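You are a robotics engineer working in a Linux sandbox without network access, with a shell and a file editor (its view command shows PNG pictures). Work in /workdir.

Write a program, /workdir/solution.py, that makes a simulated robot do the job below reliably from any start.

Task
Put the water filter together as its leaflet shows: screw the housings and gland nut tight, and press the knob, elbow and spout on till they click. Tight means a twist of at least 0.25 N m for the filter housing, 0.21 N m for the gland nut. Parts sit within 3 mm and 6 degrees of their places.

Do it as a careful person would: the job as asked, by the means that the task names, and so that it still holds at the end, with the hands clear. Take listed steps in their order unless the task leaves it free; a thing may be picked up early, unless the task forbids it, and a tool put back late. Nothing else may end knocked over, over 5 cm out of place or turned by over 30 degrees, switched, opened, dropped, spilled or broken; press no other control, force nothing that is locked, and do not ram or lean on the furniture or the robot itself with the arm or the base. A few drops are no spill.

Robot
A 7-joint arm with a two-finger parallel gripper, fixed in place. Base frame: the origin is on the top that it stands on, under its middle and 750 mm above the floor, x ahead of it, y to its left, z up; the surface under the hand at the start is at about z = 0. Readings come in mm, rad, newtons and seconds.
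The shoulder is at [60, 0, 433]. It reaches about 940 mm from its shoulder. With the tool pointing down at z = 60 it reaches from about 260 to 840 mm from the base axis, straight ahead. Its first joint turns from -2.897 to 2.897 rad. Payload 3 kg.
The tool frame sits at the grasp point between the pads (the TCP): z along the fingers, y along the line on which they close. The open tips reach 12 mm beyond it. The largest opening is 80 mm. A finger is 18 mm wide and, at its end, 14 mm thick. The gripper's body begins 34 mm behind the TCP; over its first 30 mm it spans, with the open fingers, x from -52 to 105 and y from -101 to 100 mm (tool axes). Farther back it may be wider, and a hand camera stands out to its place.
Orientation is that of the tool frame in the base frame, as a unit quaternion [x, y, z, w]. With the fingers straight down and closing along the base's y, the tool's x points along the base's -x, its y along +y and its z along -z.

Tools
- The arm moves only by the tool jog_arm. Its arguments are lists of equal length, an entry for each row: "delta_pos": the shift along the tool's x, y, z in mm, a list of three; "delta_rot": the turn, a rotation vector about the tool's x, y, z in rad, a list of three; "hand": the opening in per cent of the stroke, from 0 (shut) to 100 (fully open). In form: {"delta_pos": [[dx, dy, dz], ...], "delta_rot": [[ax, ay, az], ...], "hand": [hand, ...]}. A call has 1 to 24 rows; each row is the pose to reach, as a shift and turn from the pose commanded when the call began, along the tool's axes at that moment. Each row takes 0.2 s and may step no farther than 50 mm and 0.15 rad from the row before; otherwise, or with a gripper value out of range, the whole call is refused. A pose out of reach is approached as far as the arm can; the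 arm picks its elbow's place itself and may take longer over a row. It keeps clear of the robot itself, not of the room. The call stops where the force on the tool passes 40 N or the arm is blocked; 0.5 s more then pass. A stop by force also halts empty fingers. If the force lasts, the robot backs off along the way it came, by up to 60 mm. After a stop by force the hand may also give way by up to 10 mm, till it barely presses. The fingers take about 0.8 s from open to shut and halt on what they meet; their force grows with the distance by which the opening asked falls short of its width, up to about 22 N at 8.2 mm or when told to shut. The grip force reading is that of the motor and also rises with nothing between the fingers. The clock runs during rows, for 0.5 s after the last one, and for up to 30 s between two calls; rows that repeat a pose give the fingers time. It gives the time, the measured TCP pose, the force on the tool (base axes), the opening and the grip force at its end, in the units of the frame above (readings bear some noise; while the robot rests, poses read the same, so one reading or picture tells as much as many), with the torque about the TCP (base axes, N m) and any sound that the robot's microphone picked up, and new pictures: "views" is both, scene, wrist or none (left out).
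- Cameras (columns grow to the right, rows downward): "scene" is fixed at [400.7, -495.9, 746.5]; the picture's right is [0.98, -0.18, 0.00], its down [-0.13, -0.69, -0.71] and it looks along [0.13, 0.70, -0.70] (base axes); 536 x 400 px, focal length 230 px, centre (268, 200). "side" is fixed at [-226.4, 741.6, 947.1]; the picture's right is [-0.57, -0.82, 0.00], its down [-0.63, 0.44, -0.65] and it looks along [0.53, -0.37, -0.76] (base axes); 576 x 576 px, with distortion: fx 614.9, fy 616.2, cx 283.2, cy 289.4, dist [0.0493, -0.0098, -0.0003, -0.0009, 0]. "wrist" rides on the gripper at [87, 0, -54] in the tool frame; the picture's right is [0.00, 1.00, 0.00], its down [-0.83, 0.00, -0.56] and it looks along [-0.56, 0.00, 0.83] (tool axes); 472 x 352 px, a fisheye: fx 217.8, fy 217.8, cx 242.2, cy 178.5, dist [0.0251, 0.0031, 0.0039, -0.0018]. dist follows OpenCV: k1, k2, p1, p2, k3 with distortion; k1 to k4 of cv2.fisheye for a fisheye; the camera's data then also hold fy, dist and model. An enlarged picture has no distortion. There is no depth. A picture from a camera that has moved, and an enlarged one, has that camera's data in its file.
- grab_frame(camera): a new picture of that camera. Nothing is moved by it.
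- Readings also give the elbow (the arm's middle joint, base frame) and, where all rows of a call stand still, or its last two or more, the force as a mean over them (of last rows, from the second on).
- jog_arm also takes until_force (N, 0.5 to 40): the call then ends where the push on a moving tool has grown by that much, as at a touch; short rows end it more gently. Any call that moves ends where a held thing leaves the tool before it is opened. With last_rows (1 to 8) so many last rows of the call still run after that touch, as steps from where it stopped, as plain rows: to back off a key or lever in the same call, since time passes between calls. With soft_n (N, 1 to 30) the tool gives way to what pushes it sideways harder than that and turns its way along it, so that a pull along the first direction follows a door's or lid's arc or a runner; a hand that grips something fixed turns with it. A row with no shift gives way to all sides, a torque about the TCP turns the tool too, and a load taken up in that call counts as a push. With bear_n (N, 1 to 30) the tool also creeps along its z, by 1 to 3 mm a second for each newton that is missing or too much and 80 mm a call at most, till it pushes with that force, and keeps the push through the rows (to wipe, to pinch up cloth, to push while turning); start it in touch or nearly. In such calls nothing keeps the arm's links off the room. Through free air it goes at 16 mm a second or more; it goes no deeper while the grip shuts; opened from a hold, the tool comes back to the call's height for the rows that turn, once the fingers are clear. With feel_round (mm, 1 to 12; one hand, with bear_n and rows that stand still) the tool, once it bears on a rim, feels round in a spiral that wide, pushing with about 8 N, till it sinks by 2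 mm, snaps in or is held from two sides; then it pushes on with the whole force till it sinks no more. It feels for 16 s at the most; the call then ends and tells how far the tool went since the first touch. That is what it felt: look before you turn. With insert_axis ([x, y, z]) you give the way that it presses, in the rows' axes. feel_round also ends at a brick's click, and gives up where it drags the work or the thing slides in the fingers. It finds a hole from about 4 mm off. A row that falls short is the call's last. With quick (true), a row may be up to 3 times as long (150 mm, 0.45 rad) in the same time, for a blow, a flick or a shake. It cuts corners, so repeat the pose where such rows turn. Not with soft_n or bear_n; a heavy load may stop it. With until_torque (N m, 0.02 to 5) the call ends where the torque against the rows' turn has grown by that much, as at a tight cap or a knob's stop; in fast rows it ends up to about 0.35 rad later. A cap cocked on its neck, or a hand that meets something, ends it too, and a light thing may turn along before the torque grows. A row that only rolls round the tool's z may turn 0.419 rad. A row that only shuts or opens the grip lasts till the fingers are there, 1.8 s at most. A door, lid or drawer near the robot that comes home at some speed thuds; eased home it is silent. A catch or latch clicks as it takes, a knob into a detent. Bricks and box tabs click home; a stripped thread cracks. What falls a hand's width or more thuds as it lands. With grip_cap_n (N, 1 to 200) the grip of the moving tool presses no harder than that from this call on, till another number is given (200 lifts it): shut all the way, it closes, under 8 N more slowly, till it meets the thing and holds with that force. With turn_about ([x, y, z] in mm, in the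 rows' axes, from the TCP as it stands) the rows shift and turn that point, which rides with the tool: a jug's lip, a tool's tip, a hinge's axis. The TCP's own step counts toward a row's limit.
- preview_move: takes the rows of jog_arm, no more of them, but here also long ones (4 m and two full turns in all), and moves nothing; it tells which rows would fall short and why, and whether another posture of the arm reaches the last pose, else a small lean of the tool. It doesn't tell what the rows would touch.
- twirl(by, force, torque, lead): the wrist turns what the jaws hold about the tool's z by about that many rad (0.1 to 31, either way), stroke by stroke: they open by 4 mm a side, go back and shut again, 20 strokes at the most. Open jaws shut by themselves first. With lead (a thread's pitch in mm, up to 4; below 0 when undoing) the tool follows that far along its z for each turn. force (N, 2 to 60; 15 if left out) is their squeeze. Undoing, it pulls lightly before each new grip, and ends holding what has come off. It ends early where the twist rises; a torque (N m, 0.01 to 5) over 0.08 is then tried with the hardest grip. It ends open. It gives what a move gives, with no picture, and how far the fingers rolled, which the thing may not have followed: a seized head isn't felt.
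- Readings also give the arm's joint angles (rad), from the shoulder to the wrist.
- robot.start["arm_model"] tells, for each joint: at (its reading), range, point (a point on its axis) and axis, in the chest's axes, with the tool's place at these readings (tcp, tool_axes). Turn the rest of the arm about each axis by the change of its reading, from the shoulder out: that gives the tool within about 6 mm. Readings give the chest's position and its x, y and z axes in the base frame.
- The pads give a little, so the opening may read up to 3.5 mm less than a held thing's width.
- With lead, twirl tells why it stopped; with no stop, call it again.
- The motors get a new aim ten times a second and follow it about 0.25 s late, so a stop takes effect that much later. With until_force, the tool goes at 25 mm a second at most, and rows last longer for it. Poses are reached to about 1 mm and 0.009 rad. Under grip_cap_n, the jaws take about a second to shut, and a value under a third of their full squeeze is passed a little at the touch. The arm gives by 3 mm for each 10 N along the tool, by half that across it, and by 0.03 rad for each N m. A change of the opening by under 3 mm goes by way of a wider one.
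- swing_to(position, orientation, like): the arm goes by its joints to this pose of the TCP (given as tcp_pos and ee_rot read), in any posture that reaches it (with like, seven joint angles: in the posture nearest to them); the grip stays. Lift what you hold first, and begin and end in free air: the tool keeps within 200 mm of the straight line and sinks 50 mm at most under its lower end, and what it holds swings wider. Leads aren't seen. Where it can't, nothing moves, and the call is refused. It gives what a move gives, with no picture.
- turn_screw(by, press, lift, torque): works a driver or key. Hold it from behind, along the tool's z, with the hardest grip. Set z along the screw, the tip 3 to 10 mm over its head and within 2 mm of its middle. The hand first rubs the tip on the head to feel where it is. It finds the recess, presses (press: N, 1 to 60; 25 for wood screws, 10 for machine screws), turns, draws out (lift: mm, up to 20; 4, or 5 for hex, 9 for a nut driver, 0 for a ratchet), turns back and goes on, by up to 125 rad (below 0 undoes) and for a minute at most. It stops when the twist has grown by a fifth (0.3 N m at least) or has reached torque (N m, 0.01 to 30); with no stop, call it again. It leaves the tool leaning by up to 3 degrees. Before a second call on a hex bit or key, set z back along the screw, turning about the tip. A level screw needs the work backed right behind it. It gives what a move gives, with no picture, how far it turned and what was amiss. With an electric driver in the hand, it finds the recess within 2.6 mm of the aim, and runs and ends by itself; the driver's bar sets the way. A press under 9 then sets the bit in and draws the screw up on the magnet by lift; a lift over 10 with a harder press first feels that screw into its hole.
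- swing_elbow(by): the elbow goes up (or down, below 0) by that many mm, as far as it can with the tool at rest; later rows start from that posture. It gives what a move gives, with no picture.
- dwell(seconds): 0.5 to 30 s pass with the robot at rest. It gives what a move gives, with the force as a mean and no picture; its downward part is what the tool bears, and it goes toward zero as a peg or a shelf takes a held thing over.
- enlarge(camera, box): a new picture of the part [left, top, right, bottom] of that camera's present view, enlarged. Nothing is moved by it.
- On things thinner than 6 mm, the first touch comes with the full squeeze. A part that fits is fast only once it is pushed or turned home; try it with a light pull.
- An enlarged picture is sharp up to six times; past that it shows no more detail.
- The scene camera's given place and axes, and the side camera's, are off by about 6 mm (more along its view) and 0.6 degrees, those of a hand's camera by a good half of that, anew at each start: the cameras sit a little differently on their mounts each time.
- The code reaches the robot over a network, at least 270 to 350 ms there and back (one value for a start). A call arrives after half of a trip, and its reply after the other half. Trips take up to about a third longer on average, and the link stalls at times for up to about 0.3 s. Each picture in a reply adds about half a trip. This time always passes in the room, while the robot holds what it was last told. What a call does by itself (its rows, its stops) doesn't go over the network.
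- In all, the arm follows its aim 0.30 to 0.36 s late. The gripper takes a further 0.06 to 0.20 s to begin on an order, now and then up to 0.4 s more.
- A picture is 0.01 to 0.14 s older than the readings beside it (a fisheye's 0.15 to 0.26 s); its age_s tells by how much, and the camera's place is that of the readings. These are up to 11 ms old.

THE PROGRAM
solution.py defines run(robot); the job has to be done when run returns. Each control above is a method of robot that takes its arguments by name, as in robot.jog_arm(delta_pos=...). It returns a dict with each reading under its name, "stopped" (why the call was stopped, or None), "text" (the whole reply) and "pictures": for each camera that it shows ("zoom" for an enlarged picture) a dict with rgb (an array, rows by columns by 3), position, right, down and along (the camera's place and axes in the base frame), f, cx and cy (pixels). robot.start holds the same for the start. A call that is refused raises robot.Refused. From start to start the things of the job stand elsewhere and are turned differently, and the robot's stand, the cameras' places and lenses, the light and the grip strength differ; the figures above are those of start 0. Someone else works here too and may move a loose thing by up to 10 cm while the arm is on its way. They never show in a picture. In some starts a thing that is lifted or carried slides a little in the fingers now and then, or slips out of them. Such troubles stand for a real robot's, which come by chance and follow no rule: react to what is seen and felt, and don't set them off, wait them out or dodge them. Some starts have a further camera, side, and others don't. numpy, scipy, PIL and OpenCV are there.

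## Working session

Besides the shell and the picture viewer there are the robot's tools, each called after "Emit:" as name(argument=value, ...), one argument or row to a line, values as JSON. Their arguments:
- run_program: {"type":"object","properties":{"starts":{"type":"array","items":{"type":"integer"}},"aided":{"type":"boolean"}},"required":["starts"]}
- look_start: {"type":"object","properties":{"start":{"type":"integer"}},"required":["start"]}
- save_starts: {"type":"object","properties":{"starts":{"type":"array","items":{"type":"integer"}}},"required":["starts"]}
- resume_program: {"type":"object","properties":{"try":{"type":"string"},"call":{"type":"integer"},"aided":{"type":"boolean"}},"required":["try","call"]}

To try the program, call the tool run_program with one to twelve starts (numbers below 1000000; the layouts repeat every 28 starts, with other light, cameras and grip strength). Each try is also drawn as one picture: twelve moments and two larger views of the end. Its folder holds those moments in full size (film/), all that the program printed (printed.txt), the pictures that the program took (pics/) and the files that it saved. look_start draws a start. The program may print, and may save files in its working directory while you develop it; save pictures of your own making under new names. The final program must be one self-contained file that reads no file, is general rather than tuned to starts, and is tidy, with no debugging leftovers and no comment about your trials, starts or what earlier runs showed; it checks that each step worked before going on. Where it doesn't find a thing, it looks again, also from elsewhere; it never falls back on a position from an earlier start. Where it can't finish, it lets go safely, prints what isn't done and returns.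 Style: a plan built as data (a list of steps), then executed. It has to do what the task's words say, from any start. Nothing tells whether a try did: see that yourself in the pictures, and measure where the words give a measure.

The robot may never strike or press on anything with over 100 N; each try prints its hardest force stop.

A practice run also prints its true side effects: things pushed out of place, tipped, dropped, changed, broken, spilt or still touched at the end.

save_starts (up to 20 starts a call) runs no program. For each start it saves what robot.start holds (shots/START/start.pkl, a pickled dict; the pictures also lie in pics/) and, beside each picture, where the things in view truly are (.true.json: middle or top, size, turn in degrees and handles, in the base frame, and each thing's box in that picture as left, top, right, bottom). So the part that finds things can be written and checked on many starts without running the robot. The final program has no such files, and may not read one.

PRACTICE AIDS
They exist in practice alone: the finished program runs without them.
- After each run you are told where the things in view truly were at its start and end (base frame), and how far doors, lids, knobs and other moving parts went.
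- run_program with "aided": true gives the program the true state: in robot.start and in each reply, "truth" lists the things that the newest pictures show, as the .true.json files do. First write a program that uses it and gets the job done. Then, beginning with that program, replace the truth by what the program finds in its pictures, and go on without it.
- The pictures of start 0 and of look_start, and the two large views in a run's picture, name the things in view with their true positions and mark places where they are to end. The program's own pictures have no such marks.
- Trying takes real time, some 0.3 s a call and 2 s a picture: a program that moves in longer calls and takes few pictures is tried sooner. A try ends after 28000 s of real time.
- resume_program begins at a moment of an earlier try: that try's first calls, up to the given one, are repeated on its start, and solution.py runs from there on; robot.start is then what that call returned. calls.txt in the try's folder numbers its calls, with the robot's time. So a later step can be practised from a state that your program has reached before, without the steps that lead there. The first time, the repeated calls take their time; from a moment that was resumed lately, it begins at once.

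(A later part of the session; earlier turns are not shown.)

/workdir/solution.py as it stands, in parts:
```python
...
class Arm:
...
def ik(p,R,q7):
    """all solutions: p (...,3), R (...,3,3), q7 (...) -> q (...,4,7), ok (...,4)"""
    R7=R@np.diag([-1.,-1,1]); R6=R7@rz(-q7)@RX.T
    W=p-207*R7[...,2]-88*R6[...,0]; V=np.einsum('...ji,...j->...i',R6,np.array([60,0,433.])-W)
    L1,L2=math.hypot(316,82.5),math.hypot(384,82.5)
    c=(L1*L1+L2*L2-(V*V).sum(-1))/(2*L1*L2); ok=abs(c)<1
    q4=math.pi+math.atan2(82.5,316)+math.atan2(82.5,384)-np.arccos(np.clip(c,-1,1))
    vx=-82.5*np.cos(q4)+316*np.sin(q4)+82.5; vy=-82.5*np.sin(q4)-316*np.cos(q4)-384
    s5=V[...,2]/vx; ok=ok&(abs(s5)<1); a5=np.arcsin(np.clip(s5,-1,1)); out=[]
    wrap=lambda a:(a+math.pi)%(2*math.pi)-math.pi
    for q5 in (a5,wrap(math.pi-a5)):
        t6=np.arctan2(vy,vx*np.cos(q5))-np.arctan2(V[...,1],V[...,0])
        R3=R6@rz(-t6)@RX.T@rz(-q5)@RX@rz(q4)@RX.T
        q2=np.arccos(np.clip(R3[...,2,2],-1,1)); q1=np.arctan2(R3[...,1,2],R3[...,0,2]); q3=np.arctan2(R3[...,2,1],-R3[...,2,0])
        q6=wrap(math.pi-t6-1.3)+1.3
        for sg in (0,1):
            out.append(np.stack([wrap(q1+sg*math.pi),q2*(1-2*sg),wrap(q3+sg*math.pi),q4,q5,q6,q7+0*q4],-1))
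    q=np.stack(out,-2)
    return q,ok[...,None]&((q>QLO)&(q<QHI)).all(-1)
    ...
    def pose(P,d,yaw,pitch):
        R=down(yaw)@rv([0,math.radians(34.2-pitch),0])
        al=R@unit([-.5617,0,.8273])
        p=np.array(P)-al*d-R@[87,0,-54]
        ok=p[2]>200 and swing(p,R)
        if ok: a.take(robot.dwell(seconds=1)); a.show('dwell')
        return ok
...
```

View /workdir/tmp/a.png

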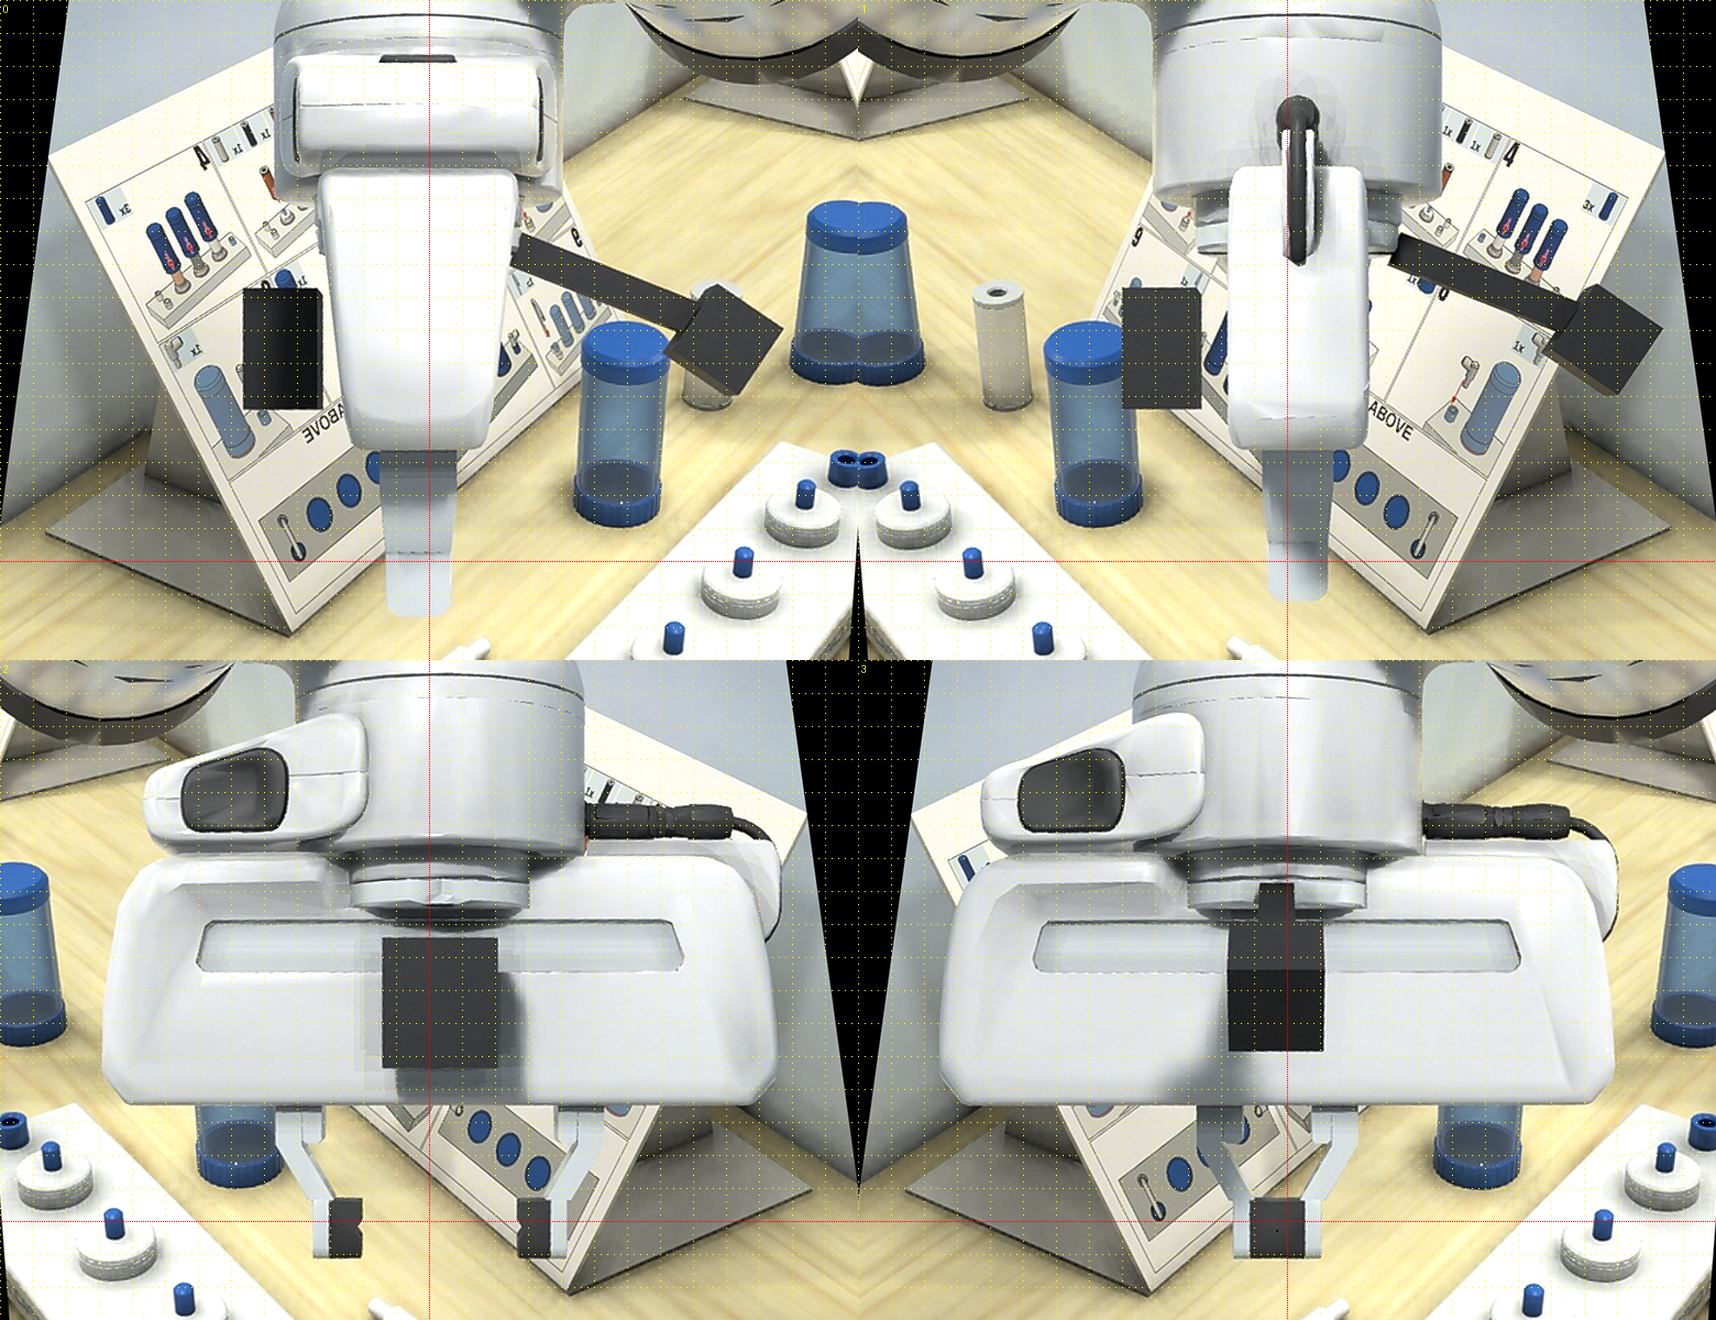

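```bash
cd /workdir
mkdir -p src; cat > src/10_geometry.py <<'E'
"""Assemble the water filter as its leaflet shows.

Lengths are in mm and angles in rad. Poses are 4x4 matrices in the robot's base frame.
The hand camera finds the filter base, is calibrated on it, and then finds every part by
fitting the part's outline to the picture. Grips and arm postures are chosen against a
model of the room, and each part is checked by feel and by sight once it is on.
"""
import math
from dataclasses import dataclass, field

import cv2
import numpy as np
from scipy.spatial.transform import Rotation

X, Y, Z = np.eye(3)
DEG = math.pi / 180


class Trouble(Exception):
    """An action did not work; the step may be tried again."""


# ---------------------------------------------------------------- poses and solids

def unit(v):
    v = np.asarray(v, float)
    return v / (np.linalg.norm(v, axis=-1, keepdims=True) + 1e-12)


def shift(*v):
    """A translation, given as x, y, z or as an array of vectors."""
    v = np.asarray(v[0] if len(v) == 1 else v, float)
    T = np.tile(np.eye(4), v.shape[:-1] + (1, 1))
    T[..., :3, 3] = v
    return T


def turn(axis, angle=1.0):
    """A rotation about an axis; either may be an array of them."""
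    v = np.asarray(axis, float) * np.asarray(angle, float)[..., None]
    T = shift(np.zeros(v.shape))
    T[..., :3, :3] = Rotation.from_rotvec(v.reshape(-1, 3)).as_matrix().reshape(v.shape + (3,))
    return T


def inverse(T):
    out = shift(-np.einsum("...ji,...j->...i", T[..., :3, :3], T[..., :3, 3]))
    out[..., :3, :3] = np.swapaxes(T[..., :3, :3], -1, -2)
    return out


def apply(T, points):
    return np.asarray(points, float) @ np.swapaxes(T[..., :3, :3], -1, -2) + (
        T[..., None, :3, 3] if np.ndim(points) > 1 else T[..., :3, 3])


def rotvec(T):
    return Rotation.from_matrix(T[..., :3, :3]).as_rotvec()


def heading(v):
    return math.atan2(v[1], v[0])


def wrap(angle):
    return (angle + math.pi) % math.tau - math.pi


def between(u, v):
    return math.acos(np.clip(unit(u) @ unit(v), -1, 1))


def aligning(u, v):
    """The smallest rotation that takes direction u to direction v."""
    axis = np.cross(u, v)
    if np.linalg.norm(axis) < 1e-9:
        axis = np.cross(u, X if abs(unit(u)[0]) < 0.9 else Y)
    return turn(unit(axis), between(u, v))


def about(point, rotation):
    return shift(point) @ rotation @ shift(-np.asarray(point, float))


def blend(A, B, shares):
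    """Poses on the straight way from A to B."""
    shares = np.asarray(shares, float)
    T = A @ turn(rotvec(inverse(A) @ B), shares)
    T[..., :3, 3] = A[:3, 3] + shares[..., None] * (B[:3, 3] - A[:3, 3])
    return T


@dataclass
class Solid:
    """A box, or a cylinder along its z, given by the pose of its middle and its half sizes."""
    pose: np.ndarray
    half: np.ndarray
    round: bool = False

    def moved(self, T):
        return Solid(T @ self.pose, self.half, self.round)

    def distance(self, points):
        local = np.abs((points - self.pose[:3, 3]) @ self.pose[:3, :3])
        if self.round:
            a, b = np.hypot(local[..., 0], local[..., 1]) - self.half[0], local[..., 2] - self.half[2]
            return np.hypot(np.maximum(a, 0), np.maximum(b, 0)) + np.minimum(np.maximum(a, b), 0)
        a, b, c = np.moveaxis(local - self.half, -1, 0)
        outside = np.sqrt(np.maximum(a, 0) ** 2 + np.maximum(b, 0) ** 2 + np.maximum(c, 0) ** 2)
        return outside + np.minimum(np.maximum(np.maximum(a, b), c), 0)

    def blocks(self, points, eye, shrink=0.3):
        """Whether the solid stands between each point and the eye."""
        p = (points - self.pose[:3, 3]) @ self.pose[:3, :3]
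        d = (eye - points) @ self.pose[:3, :3] + 1e-9
        half = np.maximum(self.half - shrink, 1e-3)
        t0, t1 = (-half - p) / d, (half - p) / d
        enter, leave = np.minimum(t0, t1).max(-1), np.maximum(t0, t1).min(-1)
        if self.round:
            a, b = (d[..., :2] ** 2).sum(-1), (p[..., :2] * d[..., :2]).sum(-1)
            root = np.sqrt(np.maximum(b * b - a * ((p[..., :2] ** 2).sum(-1) - half[0] ** 2), 0))
            enter, leave = np.maximum(enter, (-b - root) / a), np.minimum(leave, (root - b) / a)
        return np.maximum(enter, 0) < np.minimum(leave, 1)


def box(x, y, z):
    low, high = np.array([x, y, z], float).T
    return Solid(shift((low + high) / 2), (high - low) / 2)


def rod(a, b, radius):
    a, b = np.array(a, float), np.array(b, float)
    half = np.array([radius, radius, np.linalg.norm(b - a) / 2])
    return Solid(shift((a + b) / 2) @ aligning(Z, b - a), half, True)


def post(z0, z1, radius, x=0.0, y=0.0):
    return rod((x, y, z0), (x, y, z1), radius)


def clearance(centres, radii, solids, enough=60.0):
    """The least gap between sets of spheres (..., n, 3) and the solids, counted up to `enough`."""
    gap = np.full(centres.shape[:-2], enough)
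    flat = centres.reshape((-1,) + centres.shape[-2:])
    middle = flat.mean(1)
    spread = (np.linalg.norm(flat - middle[:, None], axis=-1) + radii).max(-1) + enough
    for solid in solids:
        near = solid.distance(middle) < spread
        if near.any():
            view = gap.reshape(-1)
            view[near] = np.minimum(view[near], (solid.distance(flat[near]) - radii).min(-1))
    return gap

E
cat > src/20_kinematics.py <<'E'

# ---------------------------------------------------------------- the robot's shape and joints

SHOULDER = np.array([60.0, 0.0, 433.0])
LINKS = [(0, 0, 0), (0, 0, -1), (0, 316, 1), (82.5, 0, 1), (-82.5, 384, -1), (0, 0, 1), (88, 0, 1)]
LOW = np.array([-2.862, -1.728, -2.862, 0.105, -2.862, -0.576, -3.648])
HIGH = np.array([2.862, 1.728, 2.862, 3.037, 2.862, 3.124, 2.077])
WRIST_TO_TCP = 207.0
STROKE = 80.0
DOWN = turn(Y, math.pi)
CAMERA = shift(87, 0, -53.6) @ turn(Y, -34.17 * DEG) @ turn(Z, math.pi / 2)

STAND = [box((-200, 146), (-136, 211), (70, 100)), post(0, 70, 95), post(100, 1300, 30, -160, 168),
         post(100, 200, 72, 60), box((-95, 60), (-70, 70), (100, 185)), post(200, 433, 60, 60)]

ARM_BALLS = np.array([  # link, centre in the link's frame, radius
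    (1, 0, -75, 0, 58), (1, 0, -30, 0, 60), (1, 0, -35, -70, 56),
    (2, 0, 0, 30, 60), (2, 0, 0, 75, 58), (2, 0, -65, 35, 56), (2, 0, -120, 0, 58), (2, 0, -170, 0, 58),
    (3, 0, 0, -60, 56), (3, 0, 0, -105, 58), (3, 82, 60, 0, 54), (3, 82, 20, 0, 55), (3, 40, 25, -35, 55),
    (4, 0, 0, 20, 55), (4, 0, 0, 60, 54), (4, -82, 100, 0, 57), (4, -82, 60, 0, 55), (4, -40, 35, 25, 55),
    (5, 0, 30, 0, 50), (5, 0, 78, 0, 50), (5, 0, 0, -225, 57), (5, 0, 45, -180, 46), (5, 0, 72, -135, 35),
    (5, 0, 85, -95, 33), (5, 0, 92, -55, 35),
    (6, 0, 0, 5, 50), (6, 88, 35, 0, 46), (6, 88, 0, 0, 46), (6, 88, -22, 0, 45), (6, 45, 10, 5, 47)], float)
ARM_LINK = ARM_BALLS[:, 0].astype(int)

HAND_BALLS = np.array(
    [(0, y, -54, 20) for y in np.linspace(-81, 81, 9)]
    + [(0, y, z, 24) for y in np.linspace(-76, 78, 7) for z in (-72, -90)]
    + [(x, y, -40, 6) for y in np.linspace(-92, 92, 13) for x in (-14, 14)]
    + [(-41, y, z, 12) for y in (-4, 4) for z in (-58, -70)]
    + [(-50, y, z, 3) for y in (-13, 13) for z in (-49, -64, -79)]
    + [(93, 0, -66, 15), (42, 0, -89, 9), (57, 0, -83, 9), (72, 0, -76, 9)]
    + [(x, y, z, 2) for x, z in ((76, -62), (97, -51), (109, -70), (91, -81)) for y in (-11, 11)]
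    + [(0, 0, -138, 46), (-14, -64, -131, 24), (14, -64, -131, 24), (0, 90, -115, 15)]
    + [(33 * math.cos(a), 33 * math.sin(a), -121, 12) for a in np.arange(8) * math.tau / 8], float)
FINGER_BALLS = np.array(
    [(x, y, z, 2) for x in (-7, 7) for y in (2, 12) for z in (-4, 9.7)] + [(0, 7, 3, 7), (0, 2, 9.7, 2), (0, 12, 9.7, 2)]
    + [(x, 12.5, -15, 6.5) for x in (-4, 4)] + [(x, 18, -28, 7.5) for x in (-4, 4)], float)


def hand_balls(gap):
    """Spheres (x, y, z, radius) that fill the hand, in the tool frame, at this opening."""
    finger = FINGER_BALLS + (0, gap / 2, 0, 0)
    return np.concatenate([HAND_BALLS, finger, finger * (1, -1, 1, 1)])


def spin(angle):
    c, s = np.cos(angle), np.sin(angle)
    R = np.zeros(np.shape(angle) + (3, 3))
    R[..., 0, 0], R[..., 0, 1], R[..., 1, 0], R[..., 1, 1], R[..., 2, 2] = c, -s, s, c, 1
    return R


def link_frames(q):
    """Poses of the seven links and of the tool, for joint readings (..., 7)."""
    angles = np.asarray(q, float) * (1, 1, 1, -1, 1, -1, 1) + (0, 0, 0, 0, 0, math.pi, 0)
    T, frames = shift(SHOULDER), []
    for i, (a, d, quarter) in enumerate(LINKS):
        joint = shift(np.zeros(angles.shape[:-1] + (3,)) + (a, 0, d))
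        joint[..., :3, :3] = spin(angles[..., i])
        T = T @ LINK_TWIST[quarter] @ joint
        frames.append(T)
    return np.stack(frames + [T @ FLANGE], -3)


LINK_TWIST = {quarter: turn(X, quarter * math.pi / 2) for quarter in (-1, 0, 1)}
FLANGE = shift(0, 0, WRIST_TO_TCP) @ turn(Z, math.pi)


def postures(T, count=48):
    """All joint settings that reach the tool poses T (n, 4, 4), and the index of the pose for each."""
    q7 = np.linspace(LOW[6] + 0.06, HIGH[6] - 0.06, count) + np.zeros((len(T), 1))
    tip = LINK_TWIST[1][:3, :3]
    R7 = (T[:, :3, :3] * (-1, -1, 1))[:, None]
    R6 = R7 @ spin(-q7) @ tip.T
    wrist = T[:, None, :3, 3] - WRIST_TO_TCP * R7[..., 2] - 88 * R6[..., 0]
    back = np.einsum("...ji,...j->...i", R6, SHOULDER - wrist)
    upper, fore = math.hypot(316, 82.5), math.hypot(384, 82.5)
    cos4 = (upper ** 2 + fore ** 2 - (back ** 2).sum(-1)) / (2 * upper * fore)
    q4 = math.pi + math.atan2(82.5, 316) + math.atan2(82.5, 384) - np.arccos(np.clip(cos4, -1, 1))
    vx = 82.5 - 82.5 * np.cos(q4) + 316 * np.sin(q4)
    vy = -384 - 82.5 * np.sin(q4) - 316 * np.cos(q4)
    sin5 = back[..., 2] / vx
    solvable = (np.abs(cos4) < 1) & (np.abs(sin5) < 1)
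    index = np.nonzero(solvable)[0]
    R6, back, q4, q7, vx, vy, sin5 = (a[solvable] for a in (R6, back, q4, q7, vx, vy, sin5))
    found = []
    for q5 in (np.arcsin(sin5), wrap(math.pi - np.arcsin(sin5))):
        bend = np.arctan2(vy, vx * np.cos(q5)) - np.arctan2(back[:, 1], back[:, 0])
        R3 = R6 @ spin(-bend) @ tip.T @ spin(-q5) @ tip @ spin(q4) @ tip.T
        q1, q2 = np.arctan2(R3[:, 1, 2], R3[:, 0, 2]), np.arccos(np.clip(R3[:, 2, 2], -1, 1))
        q3, q6 = np.arctan2(R3[:, 2, 1], -R3[:, 2, 0]), wrap(math.pi - bend - 1.3) + 1.3
        found.append(np.stack([q1, q2, q3, q4, q5, q6, q7], -1))
        found.append(np.stack([wrap(q1 + math.pi), -q2, wrap(q3 + math.pi), q4, q5, q6, q7], -1))
    q, index = np.concatenate(found), np.tile(index, 4)
    allowed = joint_room(q) > 0
    return q[allowed], index[allowed]


def joint_room(q):
    return np.minimum(q - LOW, HIGH - q).min(-1)


def follow(q, target):
    """The least change of the joints q (n, 7) that takes the tool to a nearby pose; NaN if none does."""
    q = q.copy()
    for _ in range(4):
        frames = link_frames(q)
        tool, axes = frames[:, 7], frames[:, :7, :3, 2] * np.array([1, 1, 1, -1, 1, -1, 1])[:, None]
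        J = np.concatenate([np.cross(axes, tool[:, None, :3, 3] - frames[:, :7, :3, 3]) / 300, axes], -1)
        twist = np.cross(tool[:, :3, :3], target[..., :3, :3], axis=-2).sum(-1) / 2
        error = np.concatenate([(target[..., :3, 3] - tool[:, :3, 3]) / 300, twist], -1)
        q += (J @ np.linalg.solve(np.swapaxes(J, 1, 2) @ J + 1e-4 * np.eye(6), error[..., None]))[..., 0]
    q[np.abs(error).max(-1) > 0.003] = np.nan
    return q


def arm_gaps(q, solids, balls):
    """For joints q (n, 7): the arm's gap to the room, and the gap of arm and hand to the robot itself."""
    frames = link_frames(q)
    links = frames[:, ARM_LINK - 1]
    centres = np.einsum("nkij,kj->nki", links[..., :3, :3], ARM_BALLS[:, 1:4]) + links[..., :3, 3]
    radii = ARM_BALLS[:, 4]
    moving, near, far = ARM_LINK >= 3, ARM_LINK <= 2, ARM_LINK >= 5
    outer = np.concatenate([centres[:, far], apply(frames[:, 7], balls[:, :3])], 1)
    outer_radii = np.concatenate([radii[far], balls[:, 3]])
    own = np.minimum(clearance(centres[:, moving], radii[moving], STAND), clearance(outer, outer_radii, STAND[2:]))
    for k in np.flatnonzero(near):
        apart = np.linalg.norm(outer - centres[:, k, None], axis=-1) - outer_radii - radii[k]
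        own = np.minimum(own, apart.min(-1))
    return clearance(centres[:, moving], radii[moving], solids), own

E
cat src/10*.py src/20*.py > tmp/s.py; cd tmp; python3 - <<'E'
from s import *
import time
np.set_printoptions(precision=3,suppress=True,linewidth=200)
for a,b in [([1.726, 1.271, -1.735, 2.85, 1.325, 1.328, -2.69],[1.55, 1.246, -1.299, 2.793, 1.71, 1.171, -2.798]),([1.862, -0.15, -1.543, 2.59, 2.861, -0.574, 0.557],[2.421, -0.281, -2.035, 2.621, 2.555, -0.459, 0.906]),([0.367, 0.443, -1.496, 2.524, 0.712, 0.716, -3.266],[-0.094, 0.579, -0.939, 2.468, 1.025, 0.545, -3.466]),([0.52, 1.134, -1.763, 2.855, 1.257, 1.211, -0.749],[0.274, 1.096, -1.283, 2.794, 1.662, 1.033, -0.906])]:
    A,B=link_frames(a)[7],link_frames(b)[7]; q=np.array([a])
    for T in blend(A,B,np.linspace(0,1,6)[1:]): q=follow(q,T)
    print(q[0]-b)
print(arm_gaps(np.array([[1.721, -1.033, -1.103, 3.032, -1.047, 1.086, 1.609],[0.812, -1.691, -0.536, 2.944, -0.555, 1.862, 0.707]]),[],hand_balls(80)))
T=shift(265,0,60)@turn(Z,np.linspace(0,6.28,36))@DOWN
t=time.time(); q,i=postures(T); print(len(q),time.time()-t, abs(link_frames(q)[:,7]-T[i]).max())
t=time.time(); g=arm_gaps(q,[],hand_balls(80)); print(time.time()-t)
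print(CAMERA)
E
```

```text
[-0.005 -0.016  0.001 -0.    -0.006 -0.015 -0.002]
[ 0.012  0.005 -0.016 -0.002  0.014  0.003 -0.016]
[-0.009 -0.007  0.008  0.001 -0.009 -0.007  0.006]
[-0.008 -0.024  0.002 -0.    -0.009 -0.023 -0.002]
(array([60., 60.]), array([4.177, 2.442]))
2032 0.0036509037017822266 6.542890582130165e-13
0.15922260284423828
[[  0.     -0.827  -0.562  87.   ]
 [  1.      0.      0.      0.   ]
 [  0.     -0.562   0.827 -53.6  ]
 [  0.      0.      0.      1.   ]]
```

```bash
cd /workdir && ls -la . src dev tmp | head -120
```

```text
.:
total 56
drwxr-xr-x  9 agent agent 4096 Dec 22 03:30 .
drwxr-xr-x 22 root  root  4096 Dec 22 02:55 ..
drwxr-xr-x  2 agent agent 4096 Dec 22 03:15 dev
-rw-r--r--  1 agent agent  734 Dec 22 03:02 mont.py
drwxr-xr-x  2 agent agent 4096 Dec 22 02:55 pics
drwxr-xr-x  9 agent agent 4096 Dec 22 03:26 runs
drwxr-xr-x 30 agent agent 4096 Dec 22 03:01 shots
-rw-r--r--  1 agent agent 9744 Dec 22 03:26 solution.py
drwxr-xr-x  2 agent agent 4096 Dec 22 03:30 src
drwxr-xr-x  3 agent agent 4096 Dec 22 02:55 start0
drwxr-xr-x  2 agent agent 4096 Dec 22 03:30 tmp

dev:
total 32
drwxr-xr-x 2 agent agent 4096 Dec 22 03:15 .
drwxr-xr-x 9 agent agent 4096 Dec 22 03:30 ..
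-rw-r--r-- 1 agent agent 4291 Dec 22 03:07 core.py
-rw-r--r-- 1 agent agent 1504 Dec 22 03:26 e1.py
-rw-r--r-- 1 agent agent 3949 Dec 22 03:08 kin.py
-rw-r--r-- 1 agent agent 4347 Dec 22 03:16 meas.py

src:
total 24
drwxr-xr-x 2 agent agent 4096 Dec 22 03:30 .
drwxr-xr-x 9 agent agent 4096 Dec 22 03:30 ..
-rw-r--r-- 1 agent agent 5248 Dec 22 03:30 10_geometry.py
-rw-r--r-- 1 agent agent 6971 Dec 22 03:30 20_kinematics.py

tmp:
total 6036
drwxr-xr-x 2 agent agent    4096 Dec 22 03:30 .
drwxr-xr-x 9 agent agent    4096 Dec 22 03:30 ..
-rw-r--r-- 1 agent agent 3230856 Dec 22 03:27 a.png
-rw-r--r-- 1 agent agent 2899939 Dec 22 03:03 b.png
-rw-r--r-- 1 agent agent    8240 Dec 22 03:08 lib.py
-rw-r--r-- 1 agent agent    1704 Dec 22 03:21 m1.py
-rw-r--r-- 1 agent agent    1492 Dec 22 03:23 m2.py
-rw-r--r-- 1 agent agent    2568 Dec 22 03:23 m3.py
-rw-r--r-- 1 agent agent     631 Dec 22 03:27 m4.py
-rw-r--r-- 1 agent agent   12219 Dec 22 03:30 s.py
```

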